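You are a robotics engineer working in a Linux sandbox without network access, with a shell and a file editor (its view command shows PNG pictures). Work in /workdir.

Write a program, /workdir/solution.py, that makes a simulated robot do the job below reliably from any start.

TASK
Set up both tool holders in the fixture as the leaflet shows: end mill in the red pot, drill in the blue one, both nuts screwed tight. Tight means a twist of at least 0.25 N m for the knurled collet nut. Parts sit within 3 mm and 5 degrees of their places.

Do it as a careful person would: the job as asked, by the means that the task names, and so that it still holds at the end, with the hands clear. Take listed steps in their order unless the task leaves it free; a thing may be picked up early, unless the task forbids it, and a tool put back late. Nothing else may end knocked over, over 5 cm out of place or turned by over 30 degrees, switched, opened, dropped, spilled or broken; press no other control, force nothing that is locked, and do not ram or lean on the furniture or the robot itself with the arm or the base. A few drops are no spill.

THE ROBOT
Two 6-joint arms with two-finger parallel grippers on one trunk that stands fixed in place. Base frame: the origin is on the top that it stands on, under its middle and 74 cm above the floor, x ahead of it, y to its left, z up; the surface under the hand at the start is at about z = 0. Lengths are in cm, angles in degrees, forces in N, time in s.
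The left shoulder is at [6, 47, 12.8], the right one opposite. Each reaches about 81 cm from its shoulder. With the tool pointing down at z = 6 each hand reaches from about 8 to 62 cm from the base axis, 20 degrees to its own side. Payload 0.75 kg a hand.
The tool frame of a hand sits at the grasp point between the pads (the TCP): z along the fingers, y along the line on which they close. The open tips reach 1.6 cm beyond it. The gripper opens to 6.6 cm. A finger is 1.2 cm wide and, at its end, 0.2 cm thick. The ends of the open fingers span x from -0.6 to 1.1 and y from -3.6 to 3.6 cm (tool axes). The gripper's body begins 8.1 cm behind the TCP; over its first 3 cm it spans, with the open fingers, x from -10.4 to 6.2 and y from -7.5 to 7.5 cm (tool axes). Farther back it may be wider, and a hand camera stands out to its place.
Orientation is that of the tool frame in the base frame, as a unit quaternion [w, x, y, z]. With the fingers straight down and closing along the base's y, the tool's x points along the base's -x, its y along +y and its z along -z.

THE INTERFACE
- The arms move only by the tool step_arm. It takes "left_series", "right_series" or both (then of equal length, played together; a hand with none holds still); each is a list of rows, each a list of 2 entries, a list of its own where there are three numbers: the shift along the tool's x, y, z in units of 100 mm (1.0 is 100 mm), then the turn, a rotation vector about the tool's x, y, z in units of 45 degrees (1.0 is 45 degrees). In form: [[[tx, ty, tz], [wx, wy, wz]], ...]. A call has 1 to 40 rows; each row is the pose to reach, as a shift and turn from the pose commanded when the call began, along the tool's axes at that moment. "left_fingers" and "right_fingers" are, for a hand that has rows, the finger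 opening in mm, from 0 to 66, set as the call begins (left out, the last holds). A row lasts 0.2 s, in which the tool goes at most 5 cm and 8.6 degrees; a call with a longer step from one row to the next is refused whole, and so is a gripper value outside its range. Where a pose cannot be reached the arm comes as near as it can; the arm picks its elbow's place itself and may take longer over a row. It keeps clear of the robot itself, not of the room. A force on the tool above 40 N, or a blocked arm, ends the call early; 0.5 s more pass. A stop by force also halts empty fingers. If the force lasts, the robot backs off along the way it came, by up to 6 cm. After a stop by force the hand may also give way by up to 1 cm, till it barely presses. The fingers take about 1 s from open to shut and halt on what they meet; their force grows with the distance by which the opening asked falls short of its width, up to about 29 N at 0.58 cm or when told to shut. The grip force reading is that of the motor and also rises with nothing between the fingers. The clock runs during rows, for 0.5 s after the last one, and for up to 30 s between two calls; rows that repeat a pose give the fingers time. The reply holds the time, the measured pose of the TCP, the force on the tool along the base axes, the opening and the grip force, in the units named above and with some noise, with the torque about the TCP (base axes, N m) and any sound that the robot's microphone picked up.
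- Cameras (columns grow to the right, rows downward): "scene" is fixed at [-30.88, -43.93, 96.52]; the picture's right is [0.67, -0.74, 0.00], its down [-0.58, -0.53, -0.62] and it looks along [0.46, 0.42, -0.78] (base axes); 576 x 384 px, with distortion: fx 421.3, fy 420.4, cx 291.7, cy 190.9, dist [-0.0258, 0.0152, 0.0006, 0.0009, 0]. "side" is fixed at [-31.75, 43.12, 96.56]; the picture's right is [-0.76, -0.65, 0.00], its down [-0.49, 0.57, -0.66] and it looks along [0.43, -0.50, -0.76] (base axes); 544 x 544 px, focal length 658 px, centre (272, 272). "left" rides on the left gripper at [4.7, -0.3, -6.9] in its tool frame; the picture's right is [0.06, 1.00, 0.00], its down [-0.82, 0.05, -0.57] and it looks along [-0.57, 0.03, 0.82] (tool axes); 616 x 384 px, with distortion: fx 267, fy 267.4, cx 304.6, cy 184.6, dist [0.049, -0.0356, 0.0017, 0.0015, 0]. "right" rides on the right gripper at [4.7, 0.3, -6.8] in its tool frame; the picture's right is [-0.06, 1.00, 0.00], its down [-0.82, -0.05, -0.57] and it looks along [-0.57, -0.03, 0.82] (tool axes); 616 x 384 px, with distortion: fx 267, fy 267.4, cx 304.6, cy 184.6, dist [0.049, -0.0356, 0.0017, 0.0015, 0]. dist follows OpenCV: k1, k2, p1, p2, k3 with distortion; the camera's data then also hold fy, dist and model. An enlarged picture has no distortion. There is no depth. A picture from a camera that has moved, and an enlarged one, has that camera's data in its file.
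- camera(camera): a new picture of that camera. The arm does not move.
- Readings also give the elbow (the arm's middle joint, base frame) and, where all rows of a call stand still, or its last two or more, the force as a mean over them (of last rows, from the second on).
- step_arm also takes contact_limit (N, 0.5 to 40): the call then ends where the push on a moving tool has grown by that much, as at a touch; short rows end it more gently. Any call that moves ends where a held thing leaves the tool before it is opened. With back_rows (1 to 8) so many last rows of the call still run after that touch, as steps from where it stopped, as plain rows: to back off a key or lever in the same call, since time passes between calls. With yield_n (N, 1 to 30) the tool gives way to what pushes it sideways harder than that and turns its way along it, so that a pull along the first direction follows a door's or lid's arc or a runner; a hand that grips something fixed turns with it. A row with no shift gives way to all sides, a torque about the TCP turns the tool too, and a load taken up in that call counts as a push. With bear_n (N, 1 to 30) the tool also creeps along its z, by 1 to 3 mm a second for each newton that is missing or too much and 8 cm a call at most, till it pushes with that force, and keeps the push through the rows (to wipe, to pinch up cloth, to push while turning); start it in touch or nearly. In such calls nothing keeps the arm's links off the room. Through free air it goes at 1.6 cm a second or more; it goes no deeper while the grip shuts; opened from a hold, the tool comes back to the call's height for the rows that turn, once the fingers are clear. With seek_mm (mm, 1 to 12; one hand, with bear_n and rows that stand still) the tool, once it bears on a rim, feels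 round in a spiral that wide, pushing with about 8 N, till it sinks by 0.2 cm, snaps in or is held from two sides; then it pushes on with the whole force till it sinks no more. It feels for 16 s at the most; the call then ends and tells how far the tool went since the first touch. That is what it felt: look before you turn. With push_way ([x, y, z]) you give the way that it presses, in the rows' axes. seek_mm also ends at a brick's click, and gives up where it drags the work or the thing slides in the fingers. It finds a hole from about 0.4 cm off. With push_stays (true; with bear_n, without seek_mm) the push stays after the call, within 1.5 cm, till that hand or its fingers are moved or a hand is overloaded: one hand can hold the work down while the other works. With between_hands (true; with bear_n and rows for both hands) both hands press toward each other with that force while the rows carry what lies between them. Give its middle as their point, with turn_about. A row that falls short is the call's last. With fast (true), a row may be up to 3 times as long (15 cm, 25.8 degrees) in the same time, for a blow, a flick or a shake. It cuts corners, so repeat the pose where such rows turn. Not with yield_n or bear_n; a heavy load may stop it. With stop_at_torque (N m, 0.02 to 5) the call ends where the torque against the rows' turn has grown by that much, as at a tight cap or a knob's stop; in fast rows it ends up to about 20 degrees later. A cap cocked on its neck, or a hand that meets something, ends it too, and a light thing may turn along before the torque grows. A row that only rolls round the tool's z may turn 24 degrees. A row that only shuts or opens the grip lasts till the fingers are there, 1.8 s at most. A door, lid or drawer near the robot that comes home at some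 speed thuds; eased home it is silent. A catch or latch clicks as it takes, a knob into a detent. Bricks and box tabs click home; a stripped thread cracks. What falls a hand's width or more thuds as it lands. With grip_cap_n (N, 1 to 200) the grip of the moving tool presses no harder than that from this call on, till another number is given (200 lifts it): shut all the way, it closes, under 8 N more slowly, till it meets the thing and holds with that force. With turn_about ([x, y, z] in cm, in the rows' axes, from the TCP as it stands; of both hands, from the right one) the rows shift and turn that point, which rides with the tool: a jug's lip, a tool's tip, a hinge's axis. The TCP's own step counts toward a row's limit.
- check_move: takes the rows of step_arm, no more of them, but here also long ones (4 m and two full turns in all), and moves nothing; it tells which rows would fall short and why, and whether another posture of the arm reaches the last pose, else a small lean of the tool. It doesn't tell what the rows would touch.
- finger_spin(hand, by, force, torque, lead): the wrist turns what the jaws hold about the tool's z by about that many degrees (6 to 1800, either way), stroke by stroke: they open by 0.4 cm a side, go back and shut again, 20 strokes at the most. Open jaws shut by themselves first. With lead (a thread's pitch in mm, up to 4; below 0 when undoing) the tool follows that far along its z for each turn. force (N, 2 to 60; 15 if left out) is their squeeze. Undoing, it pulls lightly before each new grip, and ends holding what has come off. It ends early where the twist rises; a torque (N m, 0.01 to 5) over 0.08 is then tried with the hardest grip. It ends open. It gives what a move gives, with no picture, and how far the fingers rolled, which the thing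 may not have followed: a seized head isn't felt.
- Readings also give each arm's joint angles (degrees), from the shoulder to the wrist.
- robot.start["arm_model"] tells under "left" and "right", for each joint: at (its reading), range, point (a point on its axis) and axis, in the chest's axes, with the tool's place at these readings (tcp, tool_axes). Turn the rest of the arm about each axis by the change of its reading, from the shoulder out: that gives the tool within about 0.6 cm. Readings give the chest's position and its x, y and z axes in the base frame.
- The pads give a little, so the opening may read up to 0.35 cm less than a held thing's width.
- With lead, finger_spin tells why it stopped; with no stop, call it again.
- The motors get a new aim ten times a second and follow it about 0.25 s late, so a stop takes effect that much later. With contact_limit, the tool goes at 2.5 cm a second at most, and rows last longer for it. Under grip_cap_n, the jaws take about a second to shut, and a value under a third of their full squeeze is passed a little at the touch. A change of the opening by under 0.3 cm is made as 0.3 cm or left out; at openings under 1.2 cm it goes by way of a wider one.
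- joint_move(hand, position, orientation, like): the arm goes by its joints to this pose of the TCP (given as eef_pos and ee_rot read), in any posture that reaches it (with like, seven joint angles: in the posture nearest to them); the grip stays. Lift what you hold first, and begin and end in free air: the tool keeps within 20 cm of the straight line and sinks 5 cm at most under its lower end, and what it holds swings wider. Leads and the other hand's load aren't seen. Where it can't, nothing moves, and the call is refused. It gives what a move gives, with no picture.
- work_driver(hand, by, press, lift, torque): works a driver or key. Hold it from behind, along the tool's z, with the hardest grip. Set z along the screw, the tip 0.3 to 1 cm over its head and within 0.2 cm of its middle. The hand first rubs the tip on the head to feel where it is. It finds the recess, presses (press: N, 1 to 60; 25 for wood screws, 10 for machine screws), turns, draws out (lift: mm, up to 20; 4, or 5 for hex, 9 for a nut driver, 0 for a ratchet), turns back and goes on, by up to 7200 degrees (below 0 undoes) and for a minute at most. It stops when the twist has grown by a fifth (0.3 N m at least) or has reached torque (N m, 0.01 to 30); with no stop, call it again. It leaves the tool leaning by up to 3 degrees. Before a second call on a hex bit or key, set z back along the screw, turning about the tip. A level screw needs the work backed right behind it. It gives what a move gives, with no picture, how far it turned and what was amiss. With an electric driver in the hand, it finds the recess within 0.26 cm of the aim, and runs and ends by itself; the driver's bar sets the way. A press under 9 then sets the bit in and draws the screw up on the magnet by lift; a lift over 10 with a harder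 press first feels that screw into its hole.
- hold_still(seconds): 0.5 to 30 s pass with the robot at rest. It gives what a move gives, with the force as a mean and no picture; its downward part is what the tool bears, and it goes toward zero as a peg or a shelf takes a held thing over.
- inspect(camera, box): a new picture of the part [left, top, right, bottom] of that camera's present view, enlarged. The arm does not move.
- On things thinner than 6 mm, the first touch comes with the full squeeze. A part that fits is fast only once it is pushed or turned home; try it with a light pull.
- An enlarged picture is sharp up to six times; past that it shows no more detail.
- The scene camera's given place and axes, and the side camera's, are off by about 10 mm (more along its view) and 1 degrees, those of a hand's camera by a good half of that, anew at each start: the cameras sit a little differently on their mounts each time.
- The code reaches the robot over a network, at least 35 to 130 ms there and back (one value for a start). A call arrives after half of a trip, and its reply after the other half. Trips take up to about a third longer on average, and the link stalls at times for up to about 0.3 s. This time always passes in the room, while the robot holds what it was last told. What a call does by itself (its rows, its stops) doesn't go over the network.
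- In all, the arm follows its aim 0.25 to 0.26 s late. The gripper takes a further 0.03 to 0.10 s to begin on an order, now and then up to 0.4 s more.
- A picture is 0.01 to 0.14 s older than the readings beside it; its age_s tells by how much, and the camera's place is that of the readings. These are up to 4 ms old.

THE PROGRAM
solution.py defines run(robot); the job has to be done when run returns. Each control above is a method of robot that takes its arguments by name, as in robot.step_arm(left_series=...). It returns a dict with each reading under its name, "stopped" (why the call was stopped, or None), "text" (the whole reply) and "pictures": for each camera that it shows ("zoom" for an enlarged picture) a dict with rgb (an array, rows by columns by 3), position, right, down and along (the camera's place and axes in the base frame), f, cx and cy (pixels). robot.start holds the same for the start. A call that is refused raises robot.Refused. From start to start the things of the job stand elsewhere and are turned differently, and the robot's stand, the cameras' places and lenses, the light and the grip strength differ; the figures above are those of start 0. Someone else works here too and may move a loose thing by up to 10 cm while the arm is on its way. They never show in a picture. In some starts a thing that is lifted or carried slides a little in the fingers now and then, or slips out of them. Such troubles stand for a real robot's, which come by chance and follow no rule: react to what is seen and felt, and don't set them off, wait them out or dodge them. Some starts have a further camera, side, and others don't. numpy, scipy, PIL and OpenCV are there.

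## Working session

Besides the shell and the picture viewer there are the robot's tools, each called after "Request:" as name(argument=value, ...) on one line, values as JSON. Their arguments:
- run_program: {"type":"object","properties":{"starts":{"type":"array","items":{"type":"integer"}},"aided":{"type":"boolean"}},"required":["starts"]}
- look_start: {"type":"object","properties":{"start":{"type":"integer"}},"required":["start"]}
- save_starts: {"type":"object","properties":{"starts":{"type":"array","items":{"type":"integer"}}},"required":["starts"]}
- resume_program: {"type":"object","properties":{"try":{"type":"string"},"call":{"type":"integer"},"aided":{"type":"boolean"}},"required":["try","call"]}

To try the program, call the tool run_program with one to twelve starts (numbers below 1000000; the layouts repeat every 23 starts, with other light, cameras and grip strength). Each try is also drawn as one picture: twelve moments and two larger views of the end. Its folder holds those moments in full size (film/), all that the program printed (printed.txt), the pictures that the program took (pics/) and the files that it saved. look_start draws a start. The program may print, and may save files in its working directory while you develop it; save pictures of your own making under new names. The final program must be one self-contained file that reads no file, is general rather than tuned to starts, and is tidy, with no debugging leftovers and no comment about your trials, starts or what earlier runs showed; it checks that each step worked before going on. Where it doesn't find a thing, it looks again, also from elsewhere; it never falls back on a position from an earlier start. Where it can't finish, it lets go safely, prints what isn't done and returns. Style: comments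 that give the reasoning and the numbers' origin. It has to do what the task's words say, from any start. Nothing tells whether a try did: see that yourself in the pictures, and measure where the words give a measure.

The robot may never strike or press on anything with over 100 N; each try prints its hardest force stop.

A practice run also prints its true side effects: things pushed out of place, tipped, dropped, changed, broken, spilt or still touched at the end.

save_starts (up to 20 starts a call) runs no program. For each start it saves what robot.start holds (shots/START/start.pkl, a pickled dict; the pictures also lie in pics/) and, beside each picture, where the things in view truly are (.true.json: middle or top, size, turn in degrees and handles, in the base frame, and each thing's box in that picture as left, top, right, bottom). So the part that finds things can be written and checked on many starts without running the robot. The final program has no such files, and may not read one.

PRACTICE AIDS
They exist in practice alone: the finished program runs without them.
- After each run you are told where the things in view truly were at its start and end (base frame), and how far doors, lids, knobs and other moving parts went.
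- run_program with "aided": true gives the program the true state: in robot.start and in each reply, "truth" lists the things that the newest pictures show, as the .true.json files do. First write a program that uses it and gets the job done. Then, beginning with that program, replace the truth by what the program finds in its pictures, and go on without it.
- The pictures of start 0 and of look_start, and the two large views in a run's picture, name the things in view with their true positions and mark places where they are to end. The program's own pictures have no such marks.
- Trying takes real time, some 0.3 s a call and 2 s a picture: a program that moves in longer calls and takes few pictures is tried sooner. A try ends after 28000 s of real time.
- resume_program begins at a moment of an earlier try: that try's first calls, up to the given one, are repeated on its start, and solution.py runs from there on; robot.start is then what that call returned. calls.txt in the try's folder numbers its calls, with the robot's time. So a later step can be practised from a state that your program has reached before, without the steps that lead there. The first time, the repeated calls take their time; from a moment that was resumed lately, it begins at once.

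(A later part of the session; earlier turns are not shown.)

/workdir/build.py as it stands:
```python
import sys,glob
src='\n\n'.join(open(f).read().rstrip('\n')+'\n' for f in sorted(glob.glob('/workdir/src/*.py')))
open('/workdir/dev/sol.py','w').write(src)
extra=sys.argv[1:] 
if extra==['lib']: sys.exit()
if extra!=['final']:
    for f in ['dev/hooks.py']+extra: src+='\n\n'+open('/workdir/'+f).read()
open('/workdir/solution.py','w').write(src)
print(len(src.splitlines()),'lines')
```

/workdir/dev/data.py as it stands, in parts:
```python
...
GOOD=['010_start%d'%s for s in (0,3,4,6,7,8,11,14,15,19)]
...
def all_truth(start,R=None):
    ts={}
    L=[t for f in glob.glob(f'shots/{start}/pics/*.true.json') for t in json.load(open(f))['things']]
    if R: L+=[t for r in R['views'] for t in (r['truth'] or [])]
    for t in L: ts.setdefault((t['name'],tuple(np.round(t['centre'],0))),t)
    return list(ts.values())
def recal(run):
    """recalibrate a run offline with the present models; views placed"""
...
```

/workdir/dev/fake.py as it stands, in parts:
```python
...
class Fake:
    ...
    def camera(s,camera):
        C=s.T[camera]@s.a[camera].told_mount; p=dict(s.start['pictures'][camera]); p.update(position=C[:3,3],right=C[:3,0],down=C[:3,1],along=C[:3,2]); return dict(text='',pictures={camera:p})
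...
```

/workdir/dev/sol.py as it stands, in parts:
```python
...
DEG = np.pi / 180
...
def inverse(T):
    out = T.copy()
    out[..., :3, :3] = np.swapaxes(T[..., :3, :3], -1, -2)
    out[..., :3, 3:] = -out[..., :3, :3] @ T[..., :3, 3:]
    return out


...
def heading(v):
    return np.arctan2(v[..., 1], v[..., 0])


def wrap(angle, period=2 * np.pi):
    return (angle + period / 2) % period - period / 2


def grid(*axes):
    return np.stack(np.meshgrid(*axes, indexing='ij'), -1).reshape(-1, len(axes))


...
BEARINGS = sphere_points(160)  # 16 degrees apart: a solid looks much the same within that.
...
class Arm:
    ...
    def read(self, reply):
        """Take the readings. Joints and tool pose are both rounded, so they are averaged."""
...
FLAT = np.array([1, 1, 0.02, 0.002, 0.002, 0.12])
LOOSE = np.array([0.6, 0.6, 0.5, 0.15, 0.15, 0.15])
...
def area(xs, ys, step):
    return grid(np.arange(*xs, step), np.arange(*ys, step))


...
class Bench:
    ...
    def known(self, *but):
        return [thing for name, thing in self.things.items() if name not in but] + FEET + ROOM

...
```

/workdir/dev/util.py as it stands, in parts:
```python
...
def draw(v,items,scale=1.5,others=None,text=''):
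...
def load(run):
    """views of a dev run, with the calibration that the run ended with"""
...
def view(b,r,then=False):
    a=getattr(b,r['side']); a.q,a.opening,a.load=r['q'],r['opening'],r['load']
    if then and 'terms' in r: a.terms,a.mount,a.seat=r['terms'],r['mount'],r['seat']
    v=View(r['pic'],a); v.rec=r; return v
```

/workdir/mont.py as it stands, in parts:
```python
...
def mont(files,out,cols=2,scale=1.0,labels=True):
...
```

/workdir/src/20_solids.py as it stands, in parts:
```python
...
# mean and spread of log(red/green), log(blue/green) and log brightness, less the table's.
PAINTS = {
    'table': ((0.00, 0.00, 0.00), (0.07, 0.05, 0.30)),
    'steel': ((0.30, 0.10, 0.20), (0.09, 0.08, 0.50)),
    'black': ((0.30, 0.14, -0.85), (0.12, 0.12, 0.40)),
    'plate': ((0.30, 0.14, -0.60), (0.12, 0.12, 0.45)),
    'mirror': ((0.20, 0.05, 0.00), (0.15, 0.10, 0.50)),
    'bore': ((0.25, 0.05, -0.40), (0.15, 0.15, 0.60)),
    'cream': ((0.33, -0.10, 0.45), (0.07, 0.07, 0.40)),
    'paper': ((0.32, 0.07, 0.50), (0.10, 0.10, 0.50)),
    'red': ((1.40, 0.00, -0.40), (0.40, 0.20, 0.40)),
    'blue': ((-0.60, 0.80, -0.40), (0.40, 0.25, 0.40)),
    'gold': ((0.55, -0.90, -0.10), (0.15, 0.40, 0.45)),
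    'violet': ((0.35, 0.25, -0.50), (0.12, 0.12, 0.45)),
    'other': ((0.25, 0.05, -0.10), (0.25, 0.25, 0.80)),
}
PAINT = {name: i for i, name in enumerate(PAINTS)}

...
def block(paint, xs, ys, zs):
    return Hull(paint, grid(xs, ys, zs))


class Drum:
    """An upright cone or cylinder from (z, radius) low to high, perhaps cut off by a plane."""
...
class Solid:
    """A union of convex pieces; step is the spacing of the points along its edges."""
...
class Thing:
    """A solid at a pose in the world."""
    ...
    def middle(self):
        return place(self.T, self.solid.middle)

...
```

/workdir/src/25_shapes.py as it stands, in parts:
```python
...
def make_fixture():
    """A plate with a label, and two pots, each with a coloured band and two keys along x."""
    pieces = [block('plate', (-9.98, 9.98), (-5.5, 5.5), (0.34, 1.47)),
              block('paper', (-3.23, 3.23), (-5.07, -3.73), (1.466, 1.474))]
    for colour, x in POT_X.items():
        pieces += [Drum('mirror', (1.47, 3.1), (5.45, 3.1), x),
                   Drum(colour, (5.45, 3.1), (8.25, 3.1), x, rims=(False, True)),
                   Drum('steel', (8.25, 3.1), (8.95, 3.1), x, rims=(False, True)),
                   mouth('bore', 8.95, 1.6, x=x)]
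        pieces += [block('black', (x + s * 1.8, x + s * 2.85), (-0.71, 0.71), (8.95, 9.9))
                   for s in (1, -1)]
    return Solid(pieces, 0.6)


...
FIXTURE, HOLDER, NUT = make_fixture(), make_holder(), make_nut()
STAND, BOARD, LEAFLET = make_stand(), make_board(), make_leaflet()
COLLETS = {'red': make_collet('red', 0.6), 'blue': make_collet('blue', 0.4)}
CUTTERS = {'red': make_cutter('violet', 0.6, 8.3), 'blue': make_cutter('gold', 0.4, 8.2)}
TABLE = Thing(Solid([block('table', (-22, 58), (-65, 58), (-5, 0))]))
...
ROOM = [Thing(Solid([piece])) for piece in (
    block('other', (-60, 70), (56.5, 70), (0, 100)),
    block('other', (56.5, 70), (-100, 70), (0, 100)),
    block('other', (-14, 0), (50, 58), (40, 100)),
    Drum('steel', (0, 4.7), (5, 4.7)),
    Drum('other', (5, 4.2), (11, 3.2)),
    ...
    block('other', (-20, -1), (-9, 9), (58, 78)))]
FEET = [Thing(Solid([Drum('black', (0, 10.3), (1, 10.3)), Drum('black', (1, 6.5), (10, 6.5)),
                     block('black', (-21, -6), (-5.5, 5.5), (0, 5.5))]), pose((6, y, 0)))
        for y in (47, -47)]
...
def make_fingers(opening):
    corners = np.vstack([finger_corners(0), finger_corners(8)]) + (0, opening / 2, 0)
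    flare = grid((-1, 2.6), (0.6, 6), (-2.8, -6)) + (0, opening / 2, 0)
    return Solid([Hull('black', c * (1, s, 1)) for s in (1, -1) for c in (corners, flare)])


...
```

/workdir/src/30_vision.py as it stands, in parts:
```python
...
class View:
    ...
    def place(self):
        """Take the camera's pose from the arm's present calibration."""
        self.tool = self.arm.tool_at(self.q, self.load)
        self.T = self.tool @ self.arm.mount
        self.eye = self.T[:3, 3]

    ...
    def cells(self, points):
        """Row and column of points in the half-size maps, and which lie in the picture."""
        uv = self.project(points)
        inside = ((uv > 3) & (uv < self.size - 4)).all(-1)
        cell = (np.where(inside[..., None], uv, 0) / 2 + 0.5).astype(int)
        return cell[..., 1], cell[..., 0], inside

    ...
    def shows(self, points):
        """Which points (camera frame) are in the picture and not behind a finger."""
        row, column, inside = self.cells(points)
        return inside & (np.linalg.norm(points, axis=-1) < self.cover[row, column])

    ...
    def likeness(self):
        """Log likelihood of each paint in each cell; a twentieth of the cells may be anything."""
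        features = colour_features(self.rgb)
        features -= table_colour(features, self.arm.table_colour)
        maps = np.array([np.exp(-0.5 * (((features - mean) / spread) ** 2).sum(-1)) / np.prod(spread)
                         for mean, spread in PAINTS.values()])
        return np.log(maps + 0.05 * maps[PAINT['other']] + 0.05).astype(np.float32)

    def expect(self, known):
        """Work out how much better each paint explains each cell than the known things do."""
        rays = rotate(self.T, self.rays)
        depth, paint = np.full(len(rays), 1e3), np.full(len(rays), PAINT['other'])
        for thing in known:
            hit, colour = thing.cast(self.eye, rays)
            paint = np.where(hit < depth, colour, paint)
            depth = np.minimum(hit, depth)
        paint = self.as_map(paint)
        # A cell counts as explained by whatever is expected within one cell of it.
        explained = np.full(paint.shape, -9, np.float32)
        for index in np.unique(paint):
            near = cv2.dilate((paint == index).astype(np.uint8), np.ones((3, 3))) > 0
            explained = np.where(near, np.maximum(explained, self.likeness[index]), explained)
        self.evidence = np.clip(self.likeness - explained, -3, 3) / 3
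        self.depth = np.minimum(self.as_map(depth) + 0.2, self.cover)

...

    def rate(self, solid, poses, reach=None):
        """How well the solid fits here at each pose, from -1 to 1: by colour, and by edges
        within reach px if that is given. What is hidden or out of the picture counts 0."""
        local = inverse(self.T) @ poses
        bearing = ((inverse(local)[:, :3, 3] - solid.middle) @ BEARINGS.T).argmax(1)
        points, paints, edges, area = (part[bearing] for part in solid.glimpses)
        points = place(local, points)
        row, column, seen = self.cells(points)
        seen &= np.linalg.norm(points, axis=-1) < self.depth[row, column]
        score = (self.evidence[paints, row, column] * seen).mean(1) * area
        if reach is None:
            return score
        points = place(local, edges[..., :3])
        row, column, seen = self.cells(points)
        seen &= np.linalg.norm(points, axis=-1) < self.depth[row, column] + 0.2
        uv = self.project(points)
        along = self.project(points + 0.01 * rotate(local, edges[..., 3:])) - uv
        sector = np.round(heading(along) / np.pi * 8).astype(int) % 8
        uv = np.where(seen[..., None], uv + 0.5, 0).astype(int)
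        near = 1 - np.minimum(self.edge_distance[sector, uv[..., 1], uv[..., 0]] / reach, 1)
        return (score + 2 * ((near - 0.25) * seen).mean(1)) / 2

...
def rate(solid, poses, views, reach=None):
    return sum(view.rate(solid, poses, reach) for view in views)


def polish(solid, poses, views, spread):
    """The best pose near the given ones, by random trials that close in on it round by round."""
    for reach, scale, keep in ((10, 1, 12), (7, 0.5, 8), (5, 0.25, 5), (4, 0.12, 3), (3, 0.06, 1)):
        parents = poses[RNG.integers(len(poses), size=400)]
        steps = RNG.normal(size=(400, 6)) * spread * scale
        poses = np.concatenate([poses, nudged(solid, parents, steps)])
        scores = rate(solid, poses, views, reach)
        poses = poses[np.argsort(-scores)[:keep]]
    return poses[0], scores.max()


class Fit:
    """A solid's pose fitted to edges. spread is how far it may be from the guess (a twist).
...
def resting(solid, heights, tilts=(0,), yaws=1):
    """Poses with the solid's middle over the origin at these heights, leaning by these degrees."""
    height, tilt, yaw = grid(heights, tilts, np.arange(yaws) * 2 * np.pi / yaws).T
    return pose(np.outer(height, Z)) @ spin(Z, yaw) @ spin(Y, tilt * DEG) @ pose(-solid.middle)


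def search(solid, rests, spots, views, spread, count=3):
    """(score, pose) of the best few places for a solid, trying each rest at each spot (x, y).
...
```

View /workdir/v/a.png

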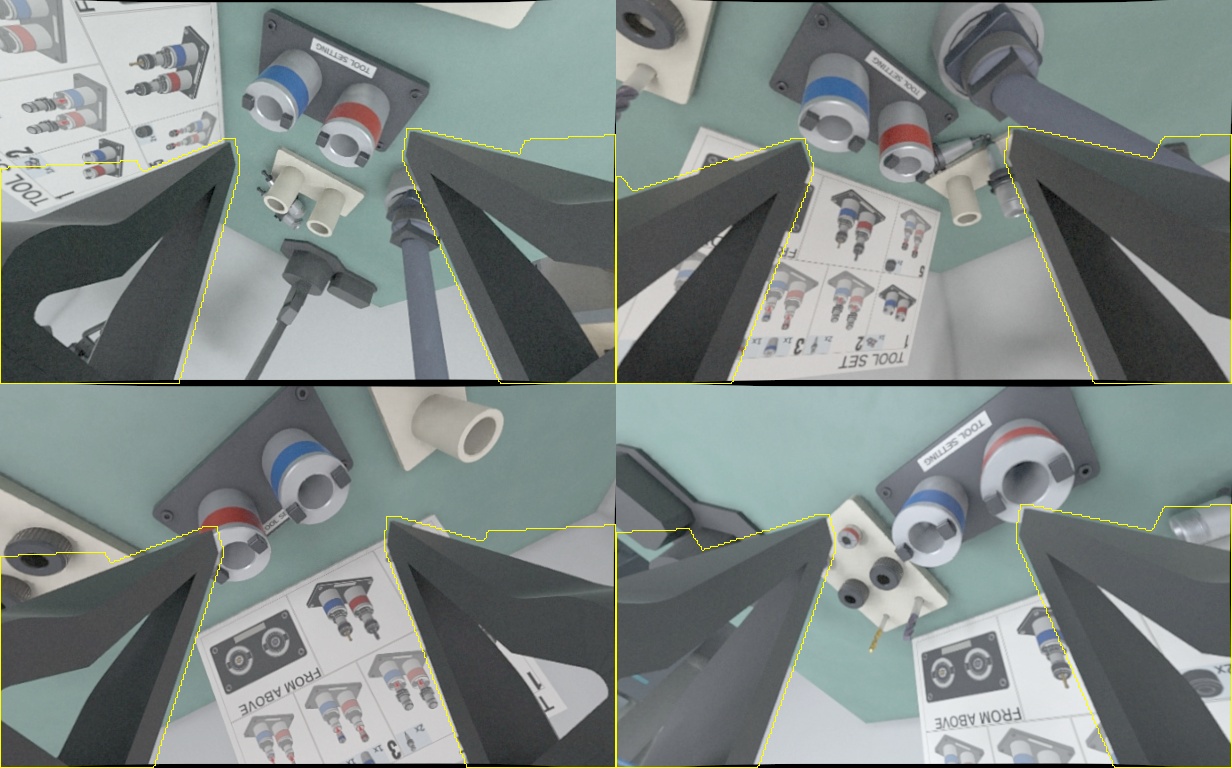

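```bash
cd /workdir; python3 - <<'E'
def edit(p,*pairs):
    s=open(p).read()
    for a,b in zip(pairs[::2],pairs[1::2]):
        assert a in s,a
        s=s.replace(a,b)
    open(p,'w').write(s)
open('dev/ed.py','w').write('''def edit(p,*pairs):
    p='/workdir/'+p; s=open(p).read()
    for a,b in zip(pairs[::2],pairs[1::2]):
        assert s.count(a)==1,(s.count(a),a)
        s=s.replace(a,b)
    open(p,'w').write(s)
def between(p,a,b,new):
    p='/workdir/'+p; s=open(p).read(); i=s.index(a); j=s.index(b,i) if b else len(s)
    open(p,'w').write(s[:i]+new+s[j:])
''')
import sys; sys.path.insert(0,'dev'); from ed import *
between('src/20_solids.py',"PAINTS = {","PAINT = {",'''PAINTS = {
    'table': ((0.00, 0.00, -0.05), (0.04, 0.03, 0.28)),
    'steel': ((0.24, 0.09, 0.30), (0.05, 0.04, 0.45)),
    'mirror': ((0.22, 0.05, -0.05), (0.10, 0.07, 0.35)),  # upright steel, showing what is below
    'black': ((0.24, 0.11, -0.75), (0.06, 0.05, 0.38)),
    'cream': ((0.31, -0.05, 0.35), (0.03, 0.03, 0.35)),
    'red': ((1.05, -0.02, -0.55), (0.35, 0.08, 0.38)),
    'blue': ((-0.20, 0.55, -0.50), (0.26, 0.20, 0.35)),
    'gold': ((0.37, -0.50, -0.10), (0.10, 0.22, 0.30)),
    'violet': ((0.28, 0.16, -0.40), (0.06, 0.07, 0.33)),
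    # The last three may show any colour in places: the leaflet has pictures of the parts on it.
    'paper': ((0.27, 0.06, 0.40), (0.03, 0.03, 0.35)),
    'bore': ((0.26, 0.07, -0.50), (0.06, 0.10, 0.60)),
    'other': ((0.22, 0.08, -0.20), (0.15, 0.15, 0.80)),
}
''')
edit('src/25_shapes.py',"block('plate'","block('black'","grid((-1, 2.6), (0.6, 6), (-2.8, -6))","grid((-1, 2.3), (0.6, 5.5), (-3.6, -6))",
"""FEET = [Thing(Solid([Drum('black', (0, 10.3), (1, 10.3)), Drum('black', (1, 6.5), (10, 6.5)),
                     block('black',""","""FEET = [Thing(Solid([Drum('other', (0, 10.3), (1, 10.3)), Drum('other', (1, 6.5), (10, 6.5)),
                     block('other',""","Drum('steel', (0, 4.7), (5, 4.7))","Drum('other', (0, 4.7), (5, 4.7))")
between('src/30_vision.py',"        # A cell counts as explained","        self.evidence =",'''        # A cell is explained by what is expected within one cell of it, or, 3 less well, by
        # anything at all.
        anything = self.likeness.max(0)
        explained = anything - 3
        for index in np.unique(paint):
            near = cv2.dilate((paint == index).astype(np.uint8), np.ones((3, 3))) > 0
            like = self.likeness[index] if index < PAINT['paper'] else anything - 0.7
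            explained = np.where(near, np.maximum(explained, like), explained)
''')
E
python3 build.py lib
cat > dev/t5.py <<'E'
from data import *
ims=[]; t0=time.time()
for s in (0,2,3,4,6,7,8,11,14,15,16,19):
    b,R=load(f'010_start{s}'); out=[]
    tf=[t for t in all_truth(s) if 'fixture' in t['name']][0]
    for a in (b.left,b.right): a.terms=np.zeros(24); a.mount=a.seat
    for side in ('right','left'):
      for r in [r for r in R['views'][2:] if r['side']==side][:3]:
        v=view(b,r); v.expect([TABLE]+FEET+ROOM)
        found=search(FIXTURE,resting(FIXTURE,FIXTURE.middle[2]+np.array([-3,0,3]),yaws=20),area((2,32),(-25,16),1.5),[v],np.array([1.2,1.2,1.5,.1,.1,.1]),3)
        fits=[Fit(FIXTURE,T,[v],[],LOOSE*2,(8,6,4,3,2,2)) for _,T in found]
        sc=[v.rate(FIXTURE,f.T[None])[0] for f in fits]
        o=np.argsort([-(f.support+c) for f,c in zip(fits,sc)])
        f=fits[o[0]]; out.append(f"{f.support:.2f},{sc[o[0]]:.2f},{f.count},{wrap(heading(f.T[:3,0])-tf['yaw']*DEG)/DEG:.0f}"+''.join(f"({fits[k].support:.2f},{sc[k]:.2f})" for k in o[1:2]))
        if f.support<.7: ims.append(draw(v,[(FIXTURE,f.T)],1,text=f'{s} {side} {out[-1]}'))
    print(s,' '.join(out))
print(time.time()-t0); 
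if ims: mont(ims[:9],'v/a.png',3)
E
python3 dev/t5.py
```

```text
0 0.83,0.85,444,-2(0.60,0.24) 0.75,0.76,390,-3(0.42,0.32) 0.88,0.86,429,-3(0.55,0.20)
2 0.84,0.79,383,-1(0.52,0.22) 0.84,0.88,397,-1(0.84,0.88) 0.84,0.79,404,-1(0.40,0.43) 0.85,0.61,327,-1(0.50,0.57) 0.89,0.73,401,-4(0.62,0.27) 0.70,0.41,205,-2(0.62,0.18)
3 0.86,0.75,388,-1(0.55,0.39) 0.87,0.86,393,-1(0.58,0.29) 0.84,0.80,404,-1(0.35,0.29) 0.81,0.60,427,-3(0.53,0.28) 0.81,0.75,403,-2(0.41,0.39) 0.83,0.73,408,-2(0.62,0.34)
4 0.90,0.82,413,2(0.50,0.57) 0.90,0.81,391,2(0.79,0.56) 0.92,0.81,363,2(0.56,0.56) 0.70,0.71,443,3(0.39,0.30) 0.80,0.77,351,1(0.46,0.32) 0.85,0.77,358,1(0.50,0.24)
6 0.80,0.68,351,5(0.49,0.34) 0.90,0.69,411,4(0.90,0.69) 0.89,0.80,436,4(0.42,0.34)
7 0.88,0.64,382,-1(0.88,0.63) 0.90,0.84,396,-3(0.62,0.20) 0.88,0.77,406,-2(0.51,0.23) 0.69,0.27,426,179(0.69,0.26) 0.82,0.53,429,0(0.39,0.20) 0.81,0.79,425,1(0.81,0.79)
8 0.86,0.91,442,-1(0.45,0.33) 0.93,0.71,384,-2(0.43,0.15) 0.83,0.86,373,-1(0.55,0.29)
11 0.89,0.85,382,2(0.46,0.30) 0.87,0.84,392,3(0.46,0.23) 0.87,0.82,400,3(0.87,0.82) 0.84,0.93,433,2(0.38,0.41) 0.76,0.70,409,1(0.50,0.41) 0.88,0.83,441,0(0.50,0.50)
14 0.85,0.80,382,-1(0.57,0.30) 0.87,0.89,395,-1(0.52,0.17) 0.86,0.79,410,-1(0.42,0.41) 0.81,0.60,418,2(0.46,0.25) 0.84,0.61,422,2(0.55,0.38) 0.85,0.88,414,2(0.49,0.27)
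15 0.75,0.83,383,1(0.33,0.36) 0.83,0.86,401,2(0.48,0.27) 0.83,0.78,409,1(0.40,0.21)
16 0.86,0.84,382,-2(0.47,0.45) 0.85,0.79,374,-1(0.49,0.39) 0.89,0.81,440,3(0.65,0.32) 0.82,0.61,411,1(0.52,0.37) 0.83,0.51,302,2(0.51,0.39) 0.90,0.73,398,4(0.89,0.73)
19 0.88,0.77,384,1(0.55,0.28) 0.92,0.85,401,2(0.60,0.25) 0.87,0.74,407,2(0.50,0.34) 0.80,0.60,422,-0(0.47,0.28) 0.82,0.57,427,-1(0.74,0.60) 0.82,0.81,410,-2(0.30,0.11)
23.489294052124023
```

```bash
cd /workdir; python3 - <<'E'
import sys; sys.path.insert(0,'dev'); from ed import *
between('src/30_vision.py',"    def rate(self, solid, poses, reach=None):","        if reach is None:",'''    def glimpse(self, solid, local):
        """For poses in the camera's frame: the colour evidence at the solid's 64 points, which
        of these show, its 64 edge rows, and the area that it turns to the camera."""
        bearing = ((inverse(local)[:, :3, 3] - solid.middle) @ BEARINGS.T).argmax(1)
        points, paints, edges, area = (part[bearing] for part in solid.glimpses)
        points = place(local, points)
        row, column, seen = self.cells(points)
        seen &= np.linalg.norm(points, axis=-1) < self.depth[row, column]
        return self.evidence[paints, row, column] * seen, seen, edges, area

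    def rate(self, solid, poses, reach=None):
        """How well the solid fits here at each pose, from -1 to 1: by colour, and by edges
        within reach px if that is given. What is hidden or out of the picture counts 0."""
        local = inverse(self.T) @ poses
        evidence, _, edges, area = self.glimpse(solid, local)
        score = evidence.mean(1) * area
''')
edit('src/30_vision.py',"def polish(","""def agreement(solid, T, views):
    \"\"\"The mean colour evidence for the solid at T, and the share of it that each view shows.\"\"\"
    evidence, seen = zip(*[view.glimpse(solid, inverse(view.T) @ T[None])[:2] for view in views])
    return np.sum(evidence) / max(np.sum(seen), 1), np.mean(seen, (1, 2))


def polish(""")
E
python3 build.py lib
cat > dev/t5.py <<'E'
from data import *
C,SC=pickle.load(open('/tmp/paint.pkl','rb'))
def lying(S,hs,tilts,n): return resting(S,hs,tilts,n)
UP=np.array([.4,.4,.3,.03,.03,.01])
K={'leaflet':(LEAFLET,resting(LEAFLET,[13.3],yaws=36),area((34,52),(-26,12),2),FLAT*(1.5,1.5,1,1,1,.7),90),
'board':(BOARD,resting(BOARD,BOARD.middle[2:],yaws=24)[:12],area((4,32),(-38,-12),1.5),FLAT,60),
'stand':(STAND,resting(STAND,STAND.middle[2:],yaws=24)[:12],area((0,34),(2,34),1.5),FLAT,60),
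'holder':(HOLDER,np.concatenate([resting(HOLDER,[2.2],[78,90],24),resting(HOLDER,[6.45,8])]),area((-10,40),(-2,42),1),LOOSE,55),
'red collet':(COLLETS['red'],np.concatenate([resting(COLLETS['red'],[1.7,2.5,3.8]),resting(COLLETS['red'],[1.15],[83],12)]),area((-4,38),(-42,-8),.5),np.array([.4,.4,.3,.1,.1,.2]),45),
'blue collet':(COLLETS['blue'],np.concatenate([resting(COLLETS['red'],[1.7,2.5,3.8]),resting(COLLETS['red'],[1.15],[83],12)]),area((-4,38),(-42,-8),.5),np.array([.4,.4,.3,.1,.1,.2]),45),
'mill':(CUTTERS['red'],np.concatenate([resting(CUTTERS['red'],[4.95]),resting(CUTTERS['red'],[.6,2.7],[90],24)]),area((-4,38),(-42,-8),.5),np.array([.4,.4,.2,.03,.03,.1]),45),
'drill':(CUTTERS['blue'],np.concatenate([resting(CUTTERS['blue'],[4.9]),resting(CUTTERS['blue'],[.4,2.5],[90],24)]),area((-4,38),(-42,-8),.5),np.array([.4,.4,.2,.03,.03,.1]),45),
'nut':(NUT,resting(NUT,[1.2,3.3]),area((-4,38),(-42,-8),.6),UP,45)}
ims=[]
for run in GOOD:
    b,V,ts,W=recal(run); out=[]; t0=time.time(); known=[b.things['fixture']]; left=any(v.arm is b.left for v in V)
    for name in ('leaflet','board','stand','holder','holder','nut','nut','red collet','blue collet','mill','drill'):
        if not left and name in('stand','holder'): continue
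        S,rests,spots,sp,far=K[name]; c=np.r_[spots.mean(0),0]
        vs=[v for v in V if np.linalg.norm(v.eye-c)<far]
        for v in vs: v.expect([TABLE]+FEET+ROOM+known)
        found=search(S,rests,spots,vs,sp,3); res=[]
        for sc,T in found:
            f=Fit(S,T,vs,known,sp/2); ag,sh=agreement(S,f.T,vs); m=place(inverse(W),place(f.T,S.middle))
            err=min([np.linalg.norm((m-t['centre'])[:2 if name=='leaflet' else 3]) for t in ts if name in t['name']]+[99]); res.append((sc,ag,f.support,sh.sum(),err,f.T))
        out.append(name[:6]+' '+' '.join(('*' if r[4]<1.5 else '')+f"{r[0]:.1f}/{r[1]:.2f}/{r[2]:.2f}" for r in res[:2])+f' e{res[0][4]:.1f}')
        known.append(Thing(S,res[0][5]))
    print(run,round(time.time()-t0),' | '.join(out))
E
python3 dev/t5.py
```

```text
010_start0 11 leafle *1.7/0.54/0.71 1.1/0.50/0.51 e0.8 | board *5.8/0.64/0.76 *4.8/0.63/0.78 e0.4 | nut *5.2/0.70/0.74 *5.1/0.60/0.75 e0.5 | nut *5.2/0.60/0.76 *5.1/0.61/0.77 e0.3 | red co *2.6/0.47/0.56 2.1/0.39/0.50 e0.6 | blue c *2.6/0.53/0.61 *2.6/0.55/0.61 e0.7 | mill *2.8/0.19/0.80 0.4/-0.07/0.45 e0.3 | drill 1.1/0.78/0.78 1.0/-0.16/0.87 e10.8
010_start3 23 leafle *4.2/0.60/0.62 2.6/0.49/0.42 e1.0 | board *8.2/0.63/0.79 *8.0/0.64/0.79 e0.3 | stand *7.0/0.68/0.81 *5.0/0.69/0.80 e0.4 | holder *4.9/0.44/0.67 *4.4/0.56/0.62 e0.2 | holder *3.9/0.61/0.64 2.1/0.39/0.38 e0.1 | nut *5.9/0.59/0.66 *4.9/0.55/0.77 e0.3 | nut *4.9/0.55/0.77 *4.9/0.57/0.76 e0.4 | red co *3.5/0.58/0.62 *3.5/0.58/0.62 e0.6 | blue c *3.6/0.55/0.61 *3.5/0.56/0.61 e0.4 | mill 1.3/0.53/0.58 0.5/0.49/0.49 e11.3 | drill *2.1/0.27/0.80 0.5/0.22/0.43 e0.4
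010_start4 22 leafle *3.4/0.52/0.47 1.8/0.32/0.38 e0.8 | board *6.1/0.62/0.83 *5.9/0.62/0.83 e0.1 | stand *7.5/0.80/0.77 *7.5/0.80/0.78 e0.1 | holder *3.0/0.63/0.63 *2.6/0.35/0.59 e0.2 | holder *2.7/0.34/0.59 0.1/0.23/0.25 e0.2 | nut *5.5/0.62/0.84 *4.7/0.60/0.90 e0.2 | nut *4.7/0.61/0.90 *2.6/0.61/0.89 e0.2 | red co *3.1/0.49/0.65 2.8/0.45/0.64 e0.2 | blue c *3.3/0.57/0.67 *3.3/0.57/0.66 e0.2 | mill 0.6/0.13/0.30 0.4/-0.02/0.29 e19.9 | drill *2.4/0.34/0.81 1.2/0.26/0.71 e0.2
010_start6 10 leafle 2.4/0.42/0.68 1.0/0.39/0.38 e1.6 | board *6.5/0.67/0.83 *6.4/0.66/0.83 e0.2 | nut *6.5/0.63/0.80 *5.3/0.61/0.83 e0.2 | nut *5.3/0.61/0.82 *3.4/0.60/0.83 e0.4 | red co *3.7/0.49/0.68 *3.6/0.50/0.68 e0.1 | blue c *3.3/0.57/0.71 *3.3/0.53/0.71 e0.3 | mill 1.1/0.13/0.36 0.4/-0.01/0.32 e22.6 | drill *3.3/0.24/0.83 1.1/-0.04/0.58 e0.4
010_start7 20 leafle *4.9/0.41/0.65 2.2/0.45/0.34 e0.8 | board *9.3/0.66/0.82 *9.3/0.66/0.81 e0.1 | stand *9.1/0.89/0.84 *9.0/0.89/0.84 e0.1 | holder *4.0/0.63/0.73 *3.0/0.22/0.66 e0.3 | holder *2.9/0.20/0.67 0.2/-0.32/0.64 e0.3 | nut *6.1/0.61/0.81 *5.3/0.58/0.82 e0.0 | nut *5.4/0.59/0.82 *3.2/0.57/0.83 e0.1 | red co *4.1/0.46/0.69 0.8/0.50/0.52 e0.1 | blue c *3.9/0.54/0.57 0.8/0.41/0.56 e0.1 | mill 0.9/0.43/0.37 0.9/0.12/0.53 e15.6 | drill *2.9/0.30/0.82 0.8/0.05/0.70 e0.2
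010_start8 9 leafle *2.6/0.53/0.49 1.5/0.45/0.24 e1.1 | board *6.1/0.75/0.74 *4.1/0.71/0.50 e0.3 | nut *4.6/0.58/0.73 *4.4/0.59/0.71 e0.2 | nut *4.4/0.60/0.71 *2.5/0.59/0.70 e0.3 | red co *2.8/0.52/0.58 *2.6/0.50/0.59 e0.2 | blue c *2.8/0.44/0.65 *2.8/0.44/0.64 e0.2 | mill *2.1/0.07/0.77 0.9/0.20/0.54 e0.3 | drill *2.1/0.19/0.78 0.9/-0.06/0.81 e0.2
010_start11 21 leafle *3.3/0.43/0.64 1.6/0.39/0.45 e0.9 | board *8.0/0.75/0.83 *7.3/0.74/0.80 e0.1 | stand *7.8/0.85/0.77 *5.9/0.84/0.77 e0.2 | holder *4.4/0.61/0.71 *3.8/0.61/0.71 e0.0 | holder *3.0/0.39/0.60 0.4/0.19/0.28 e0.2 | nut *6.4/0.70/0.80 *5.4/0.66/0.81 e0.1 | nut *5.4/0.66/0.81 *3.1/0.65/0.77 e0.2 | red co *4.6/0.53/0.57 *4.6/0.53/0.58 e0.1 | blue c *3.1/0.48/0.76 0.5/-0.08/0.47 e0.1 | mill *2.9/0.14/0.83 1.1/0.21/0.86 e0.3 | drill *3.0/0.26/0.83 1.2/0.29/0.89 e0.1
010_start14 23 leafle *4.3/0.44/0.70 1.6/0.29/0.34 e0.8 | board *7.6/0.59/0.87 *7.5/0.60/0.87 e0.1 | stand *6.2/0.53/0.64 *6.0/0.52/0.64 e0.1 | holder *5.2/0.53/0.58 *3.6/0.35/0.55 e0.1 | holder *3.7/0.36/0.55 0.2/-0.09/0.31 e0.2 | nut *5.3/0.60/0.77 *4.4/0.65/0.82 e0.1 | nut *4.3/0.64/0.81 *2.5/0.64/0.81 e0.1 | red co *3.0/0.51/0.65 2.5/0.29/0.61 e0.2 | blue c *3.1/0.49/0.66 *3.1/0.51/0.67 e0.1 | mill 1.2/0.33/0.95 0.6/0.03/0.24 e7.2 | drill *2.6/0.33/0.81 0.8/0.46/0.30 e0.2
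010_start15 12 leafle *2.4/0.55/0.70 0.8/0.25/0.38 e0.8 | board *5.8/0.67/0.86 *4.4/0.67/0.85 e0.1 | nut *4.9/0.62/0.68 *3.9/0.57/0.75 e0.2 | nut *3.9/0.57/0.76 *2.5/0.58/0.75 e0.3 | red co *3.2/0.57/0.58 2.5/0.35/0.50 e0.3 | blue c *3.0/0.56/0.52 *3.0/0.55/0.52 e0.3 | mill *2.0/0.11/0.77 0.3/0.20/0.41 e0.4 | drill *2.2/0.22/0.77 1.2/0.41/0.43 e0.2
010_start19 25 leafle *4.5/0.45/0.68 2.1/0.30/0.41 e0.8 | board *7.9/0.62/0.81 *7.6/0.62/0.81 e0.1 | stand *10.1/0.88/0.84 *9.9/0.88/0.83 e0.2 | holder *5.5/0.59/0.65 *4.3/0.66/0.70 e0.1 | holder *4.4/0.62/0.73 2.5/0.44/0.44 e0.3 | nut *6.4/0.69/0.81 *4.7/0.60/0.86 e0.0 | nut *4.7/0.60/0.86 *4.6/0.62/0.86 e0.0 | red co *3.0/0.53/0.63 2.1/0.32/0.62 e0.2 | blue c *2.5/0.45/0.67 0.7/0.56/0.54 e0.1 | mill 1.0/0.76/0.48 1.0/0.58/0.47 e17.2 | drill *2.5/0.22/0.87 1.2/0.06/0.58 e0.2
```

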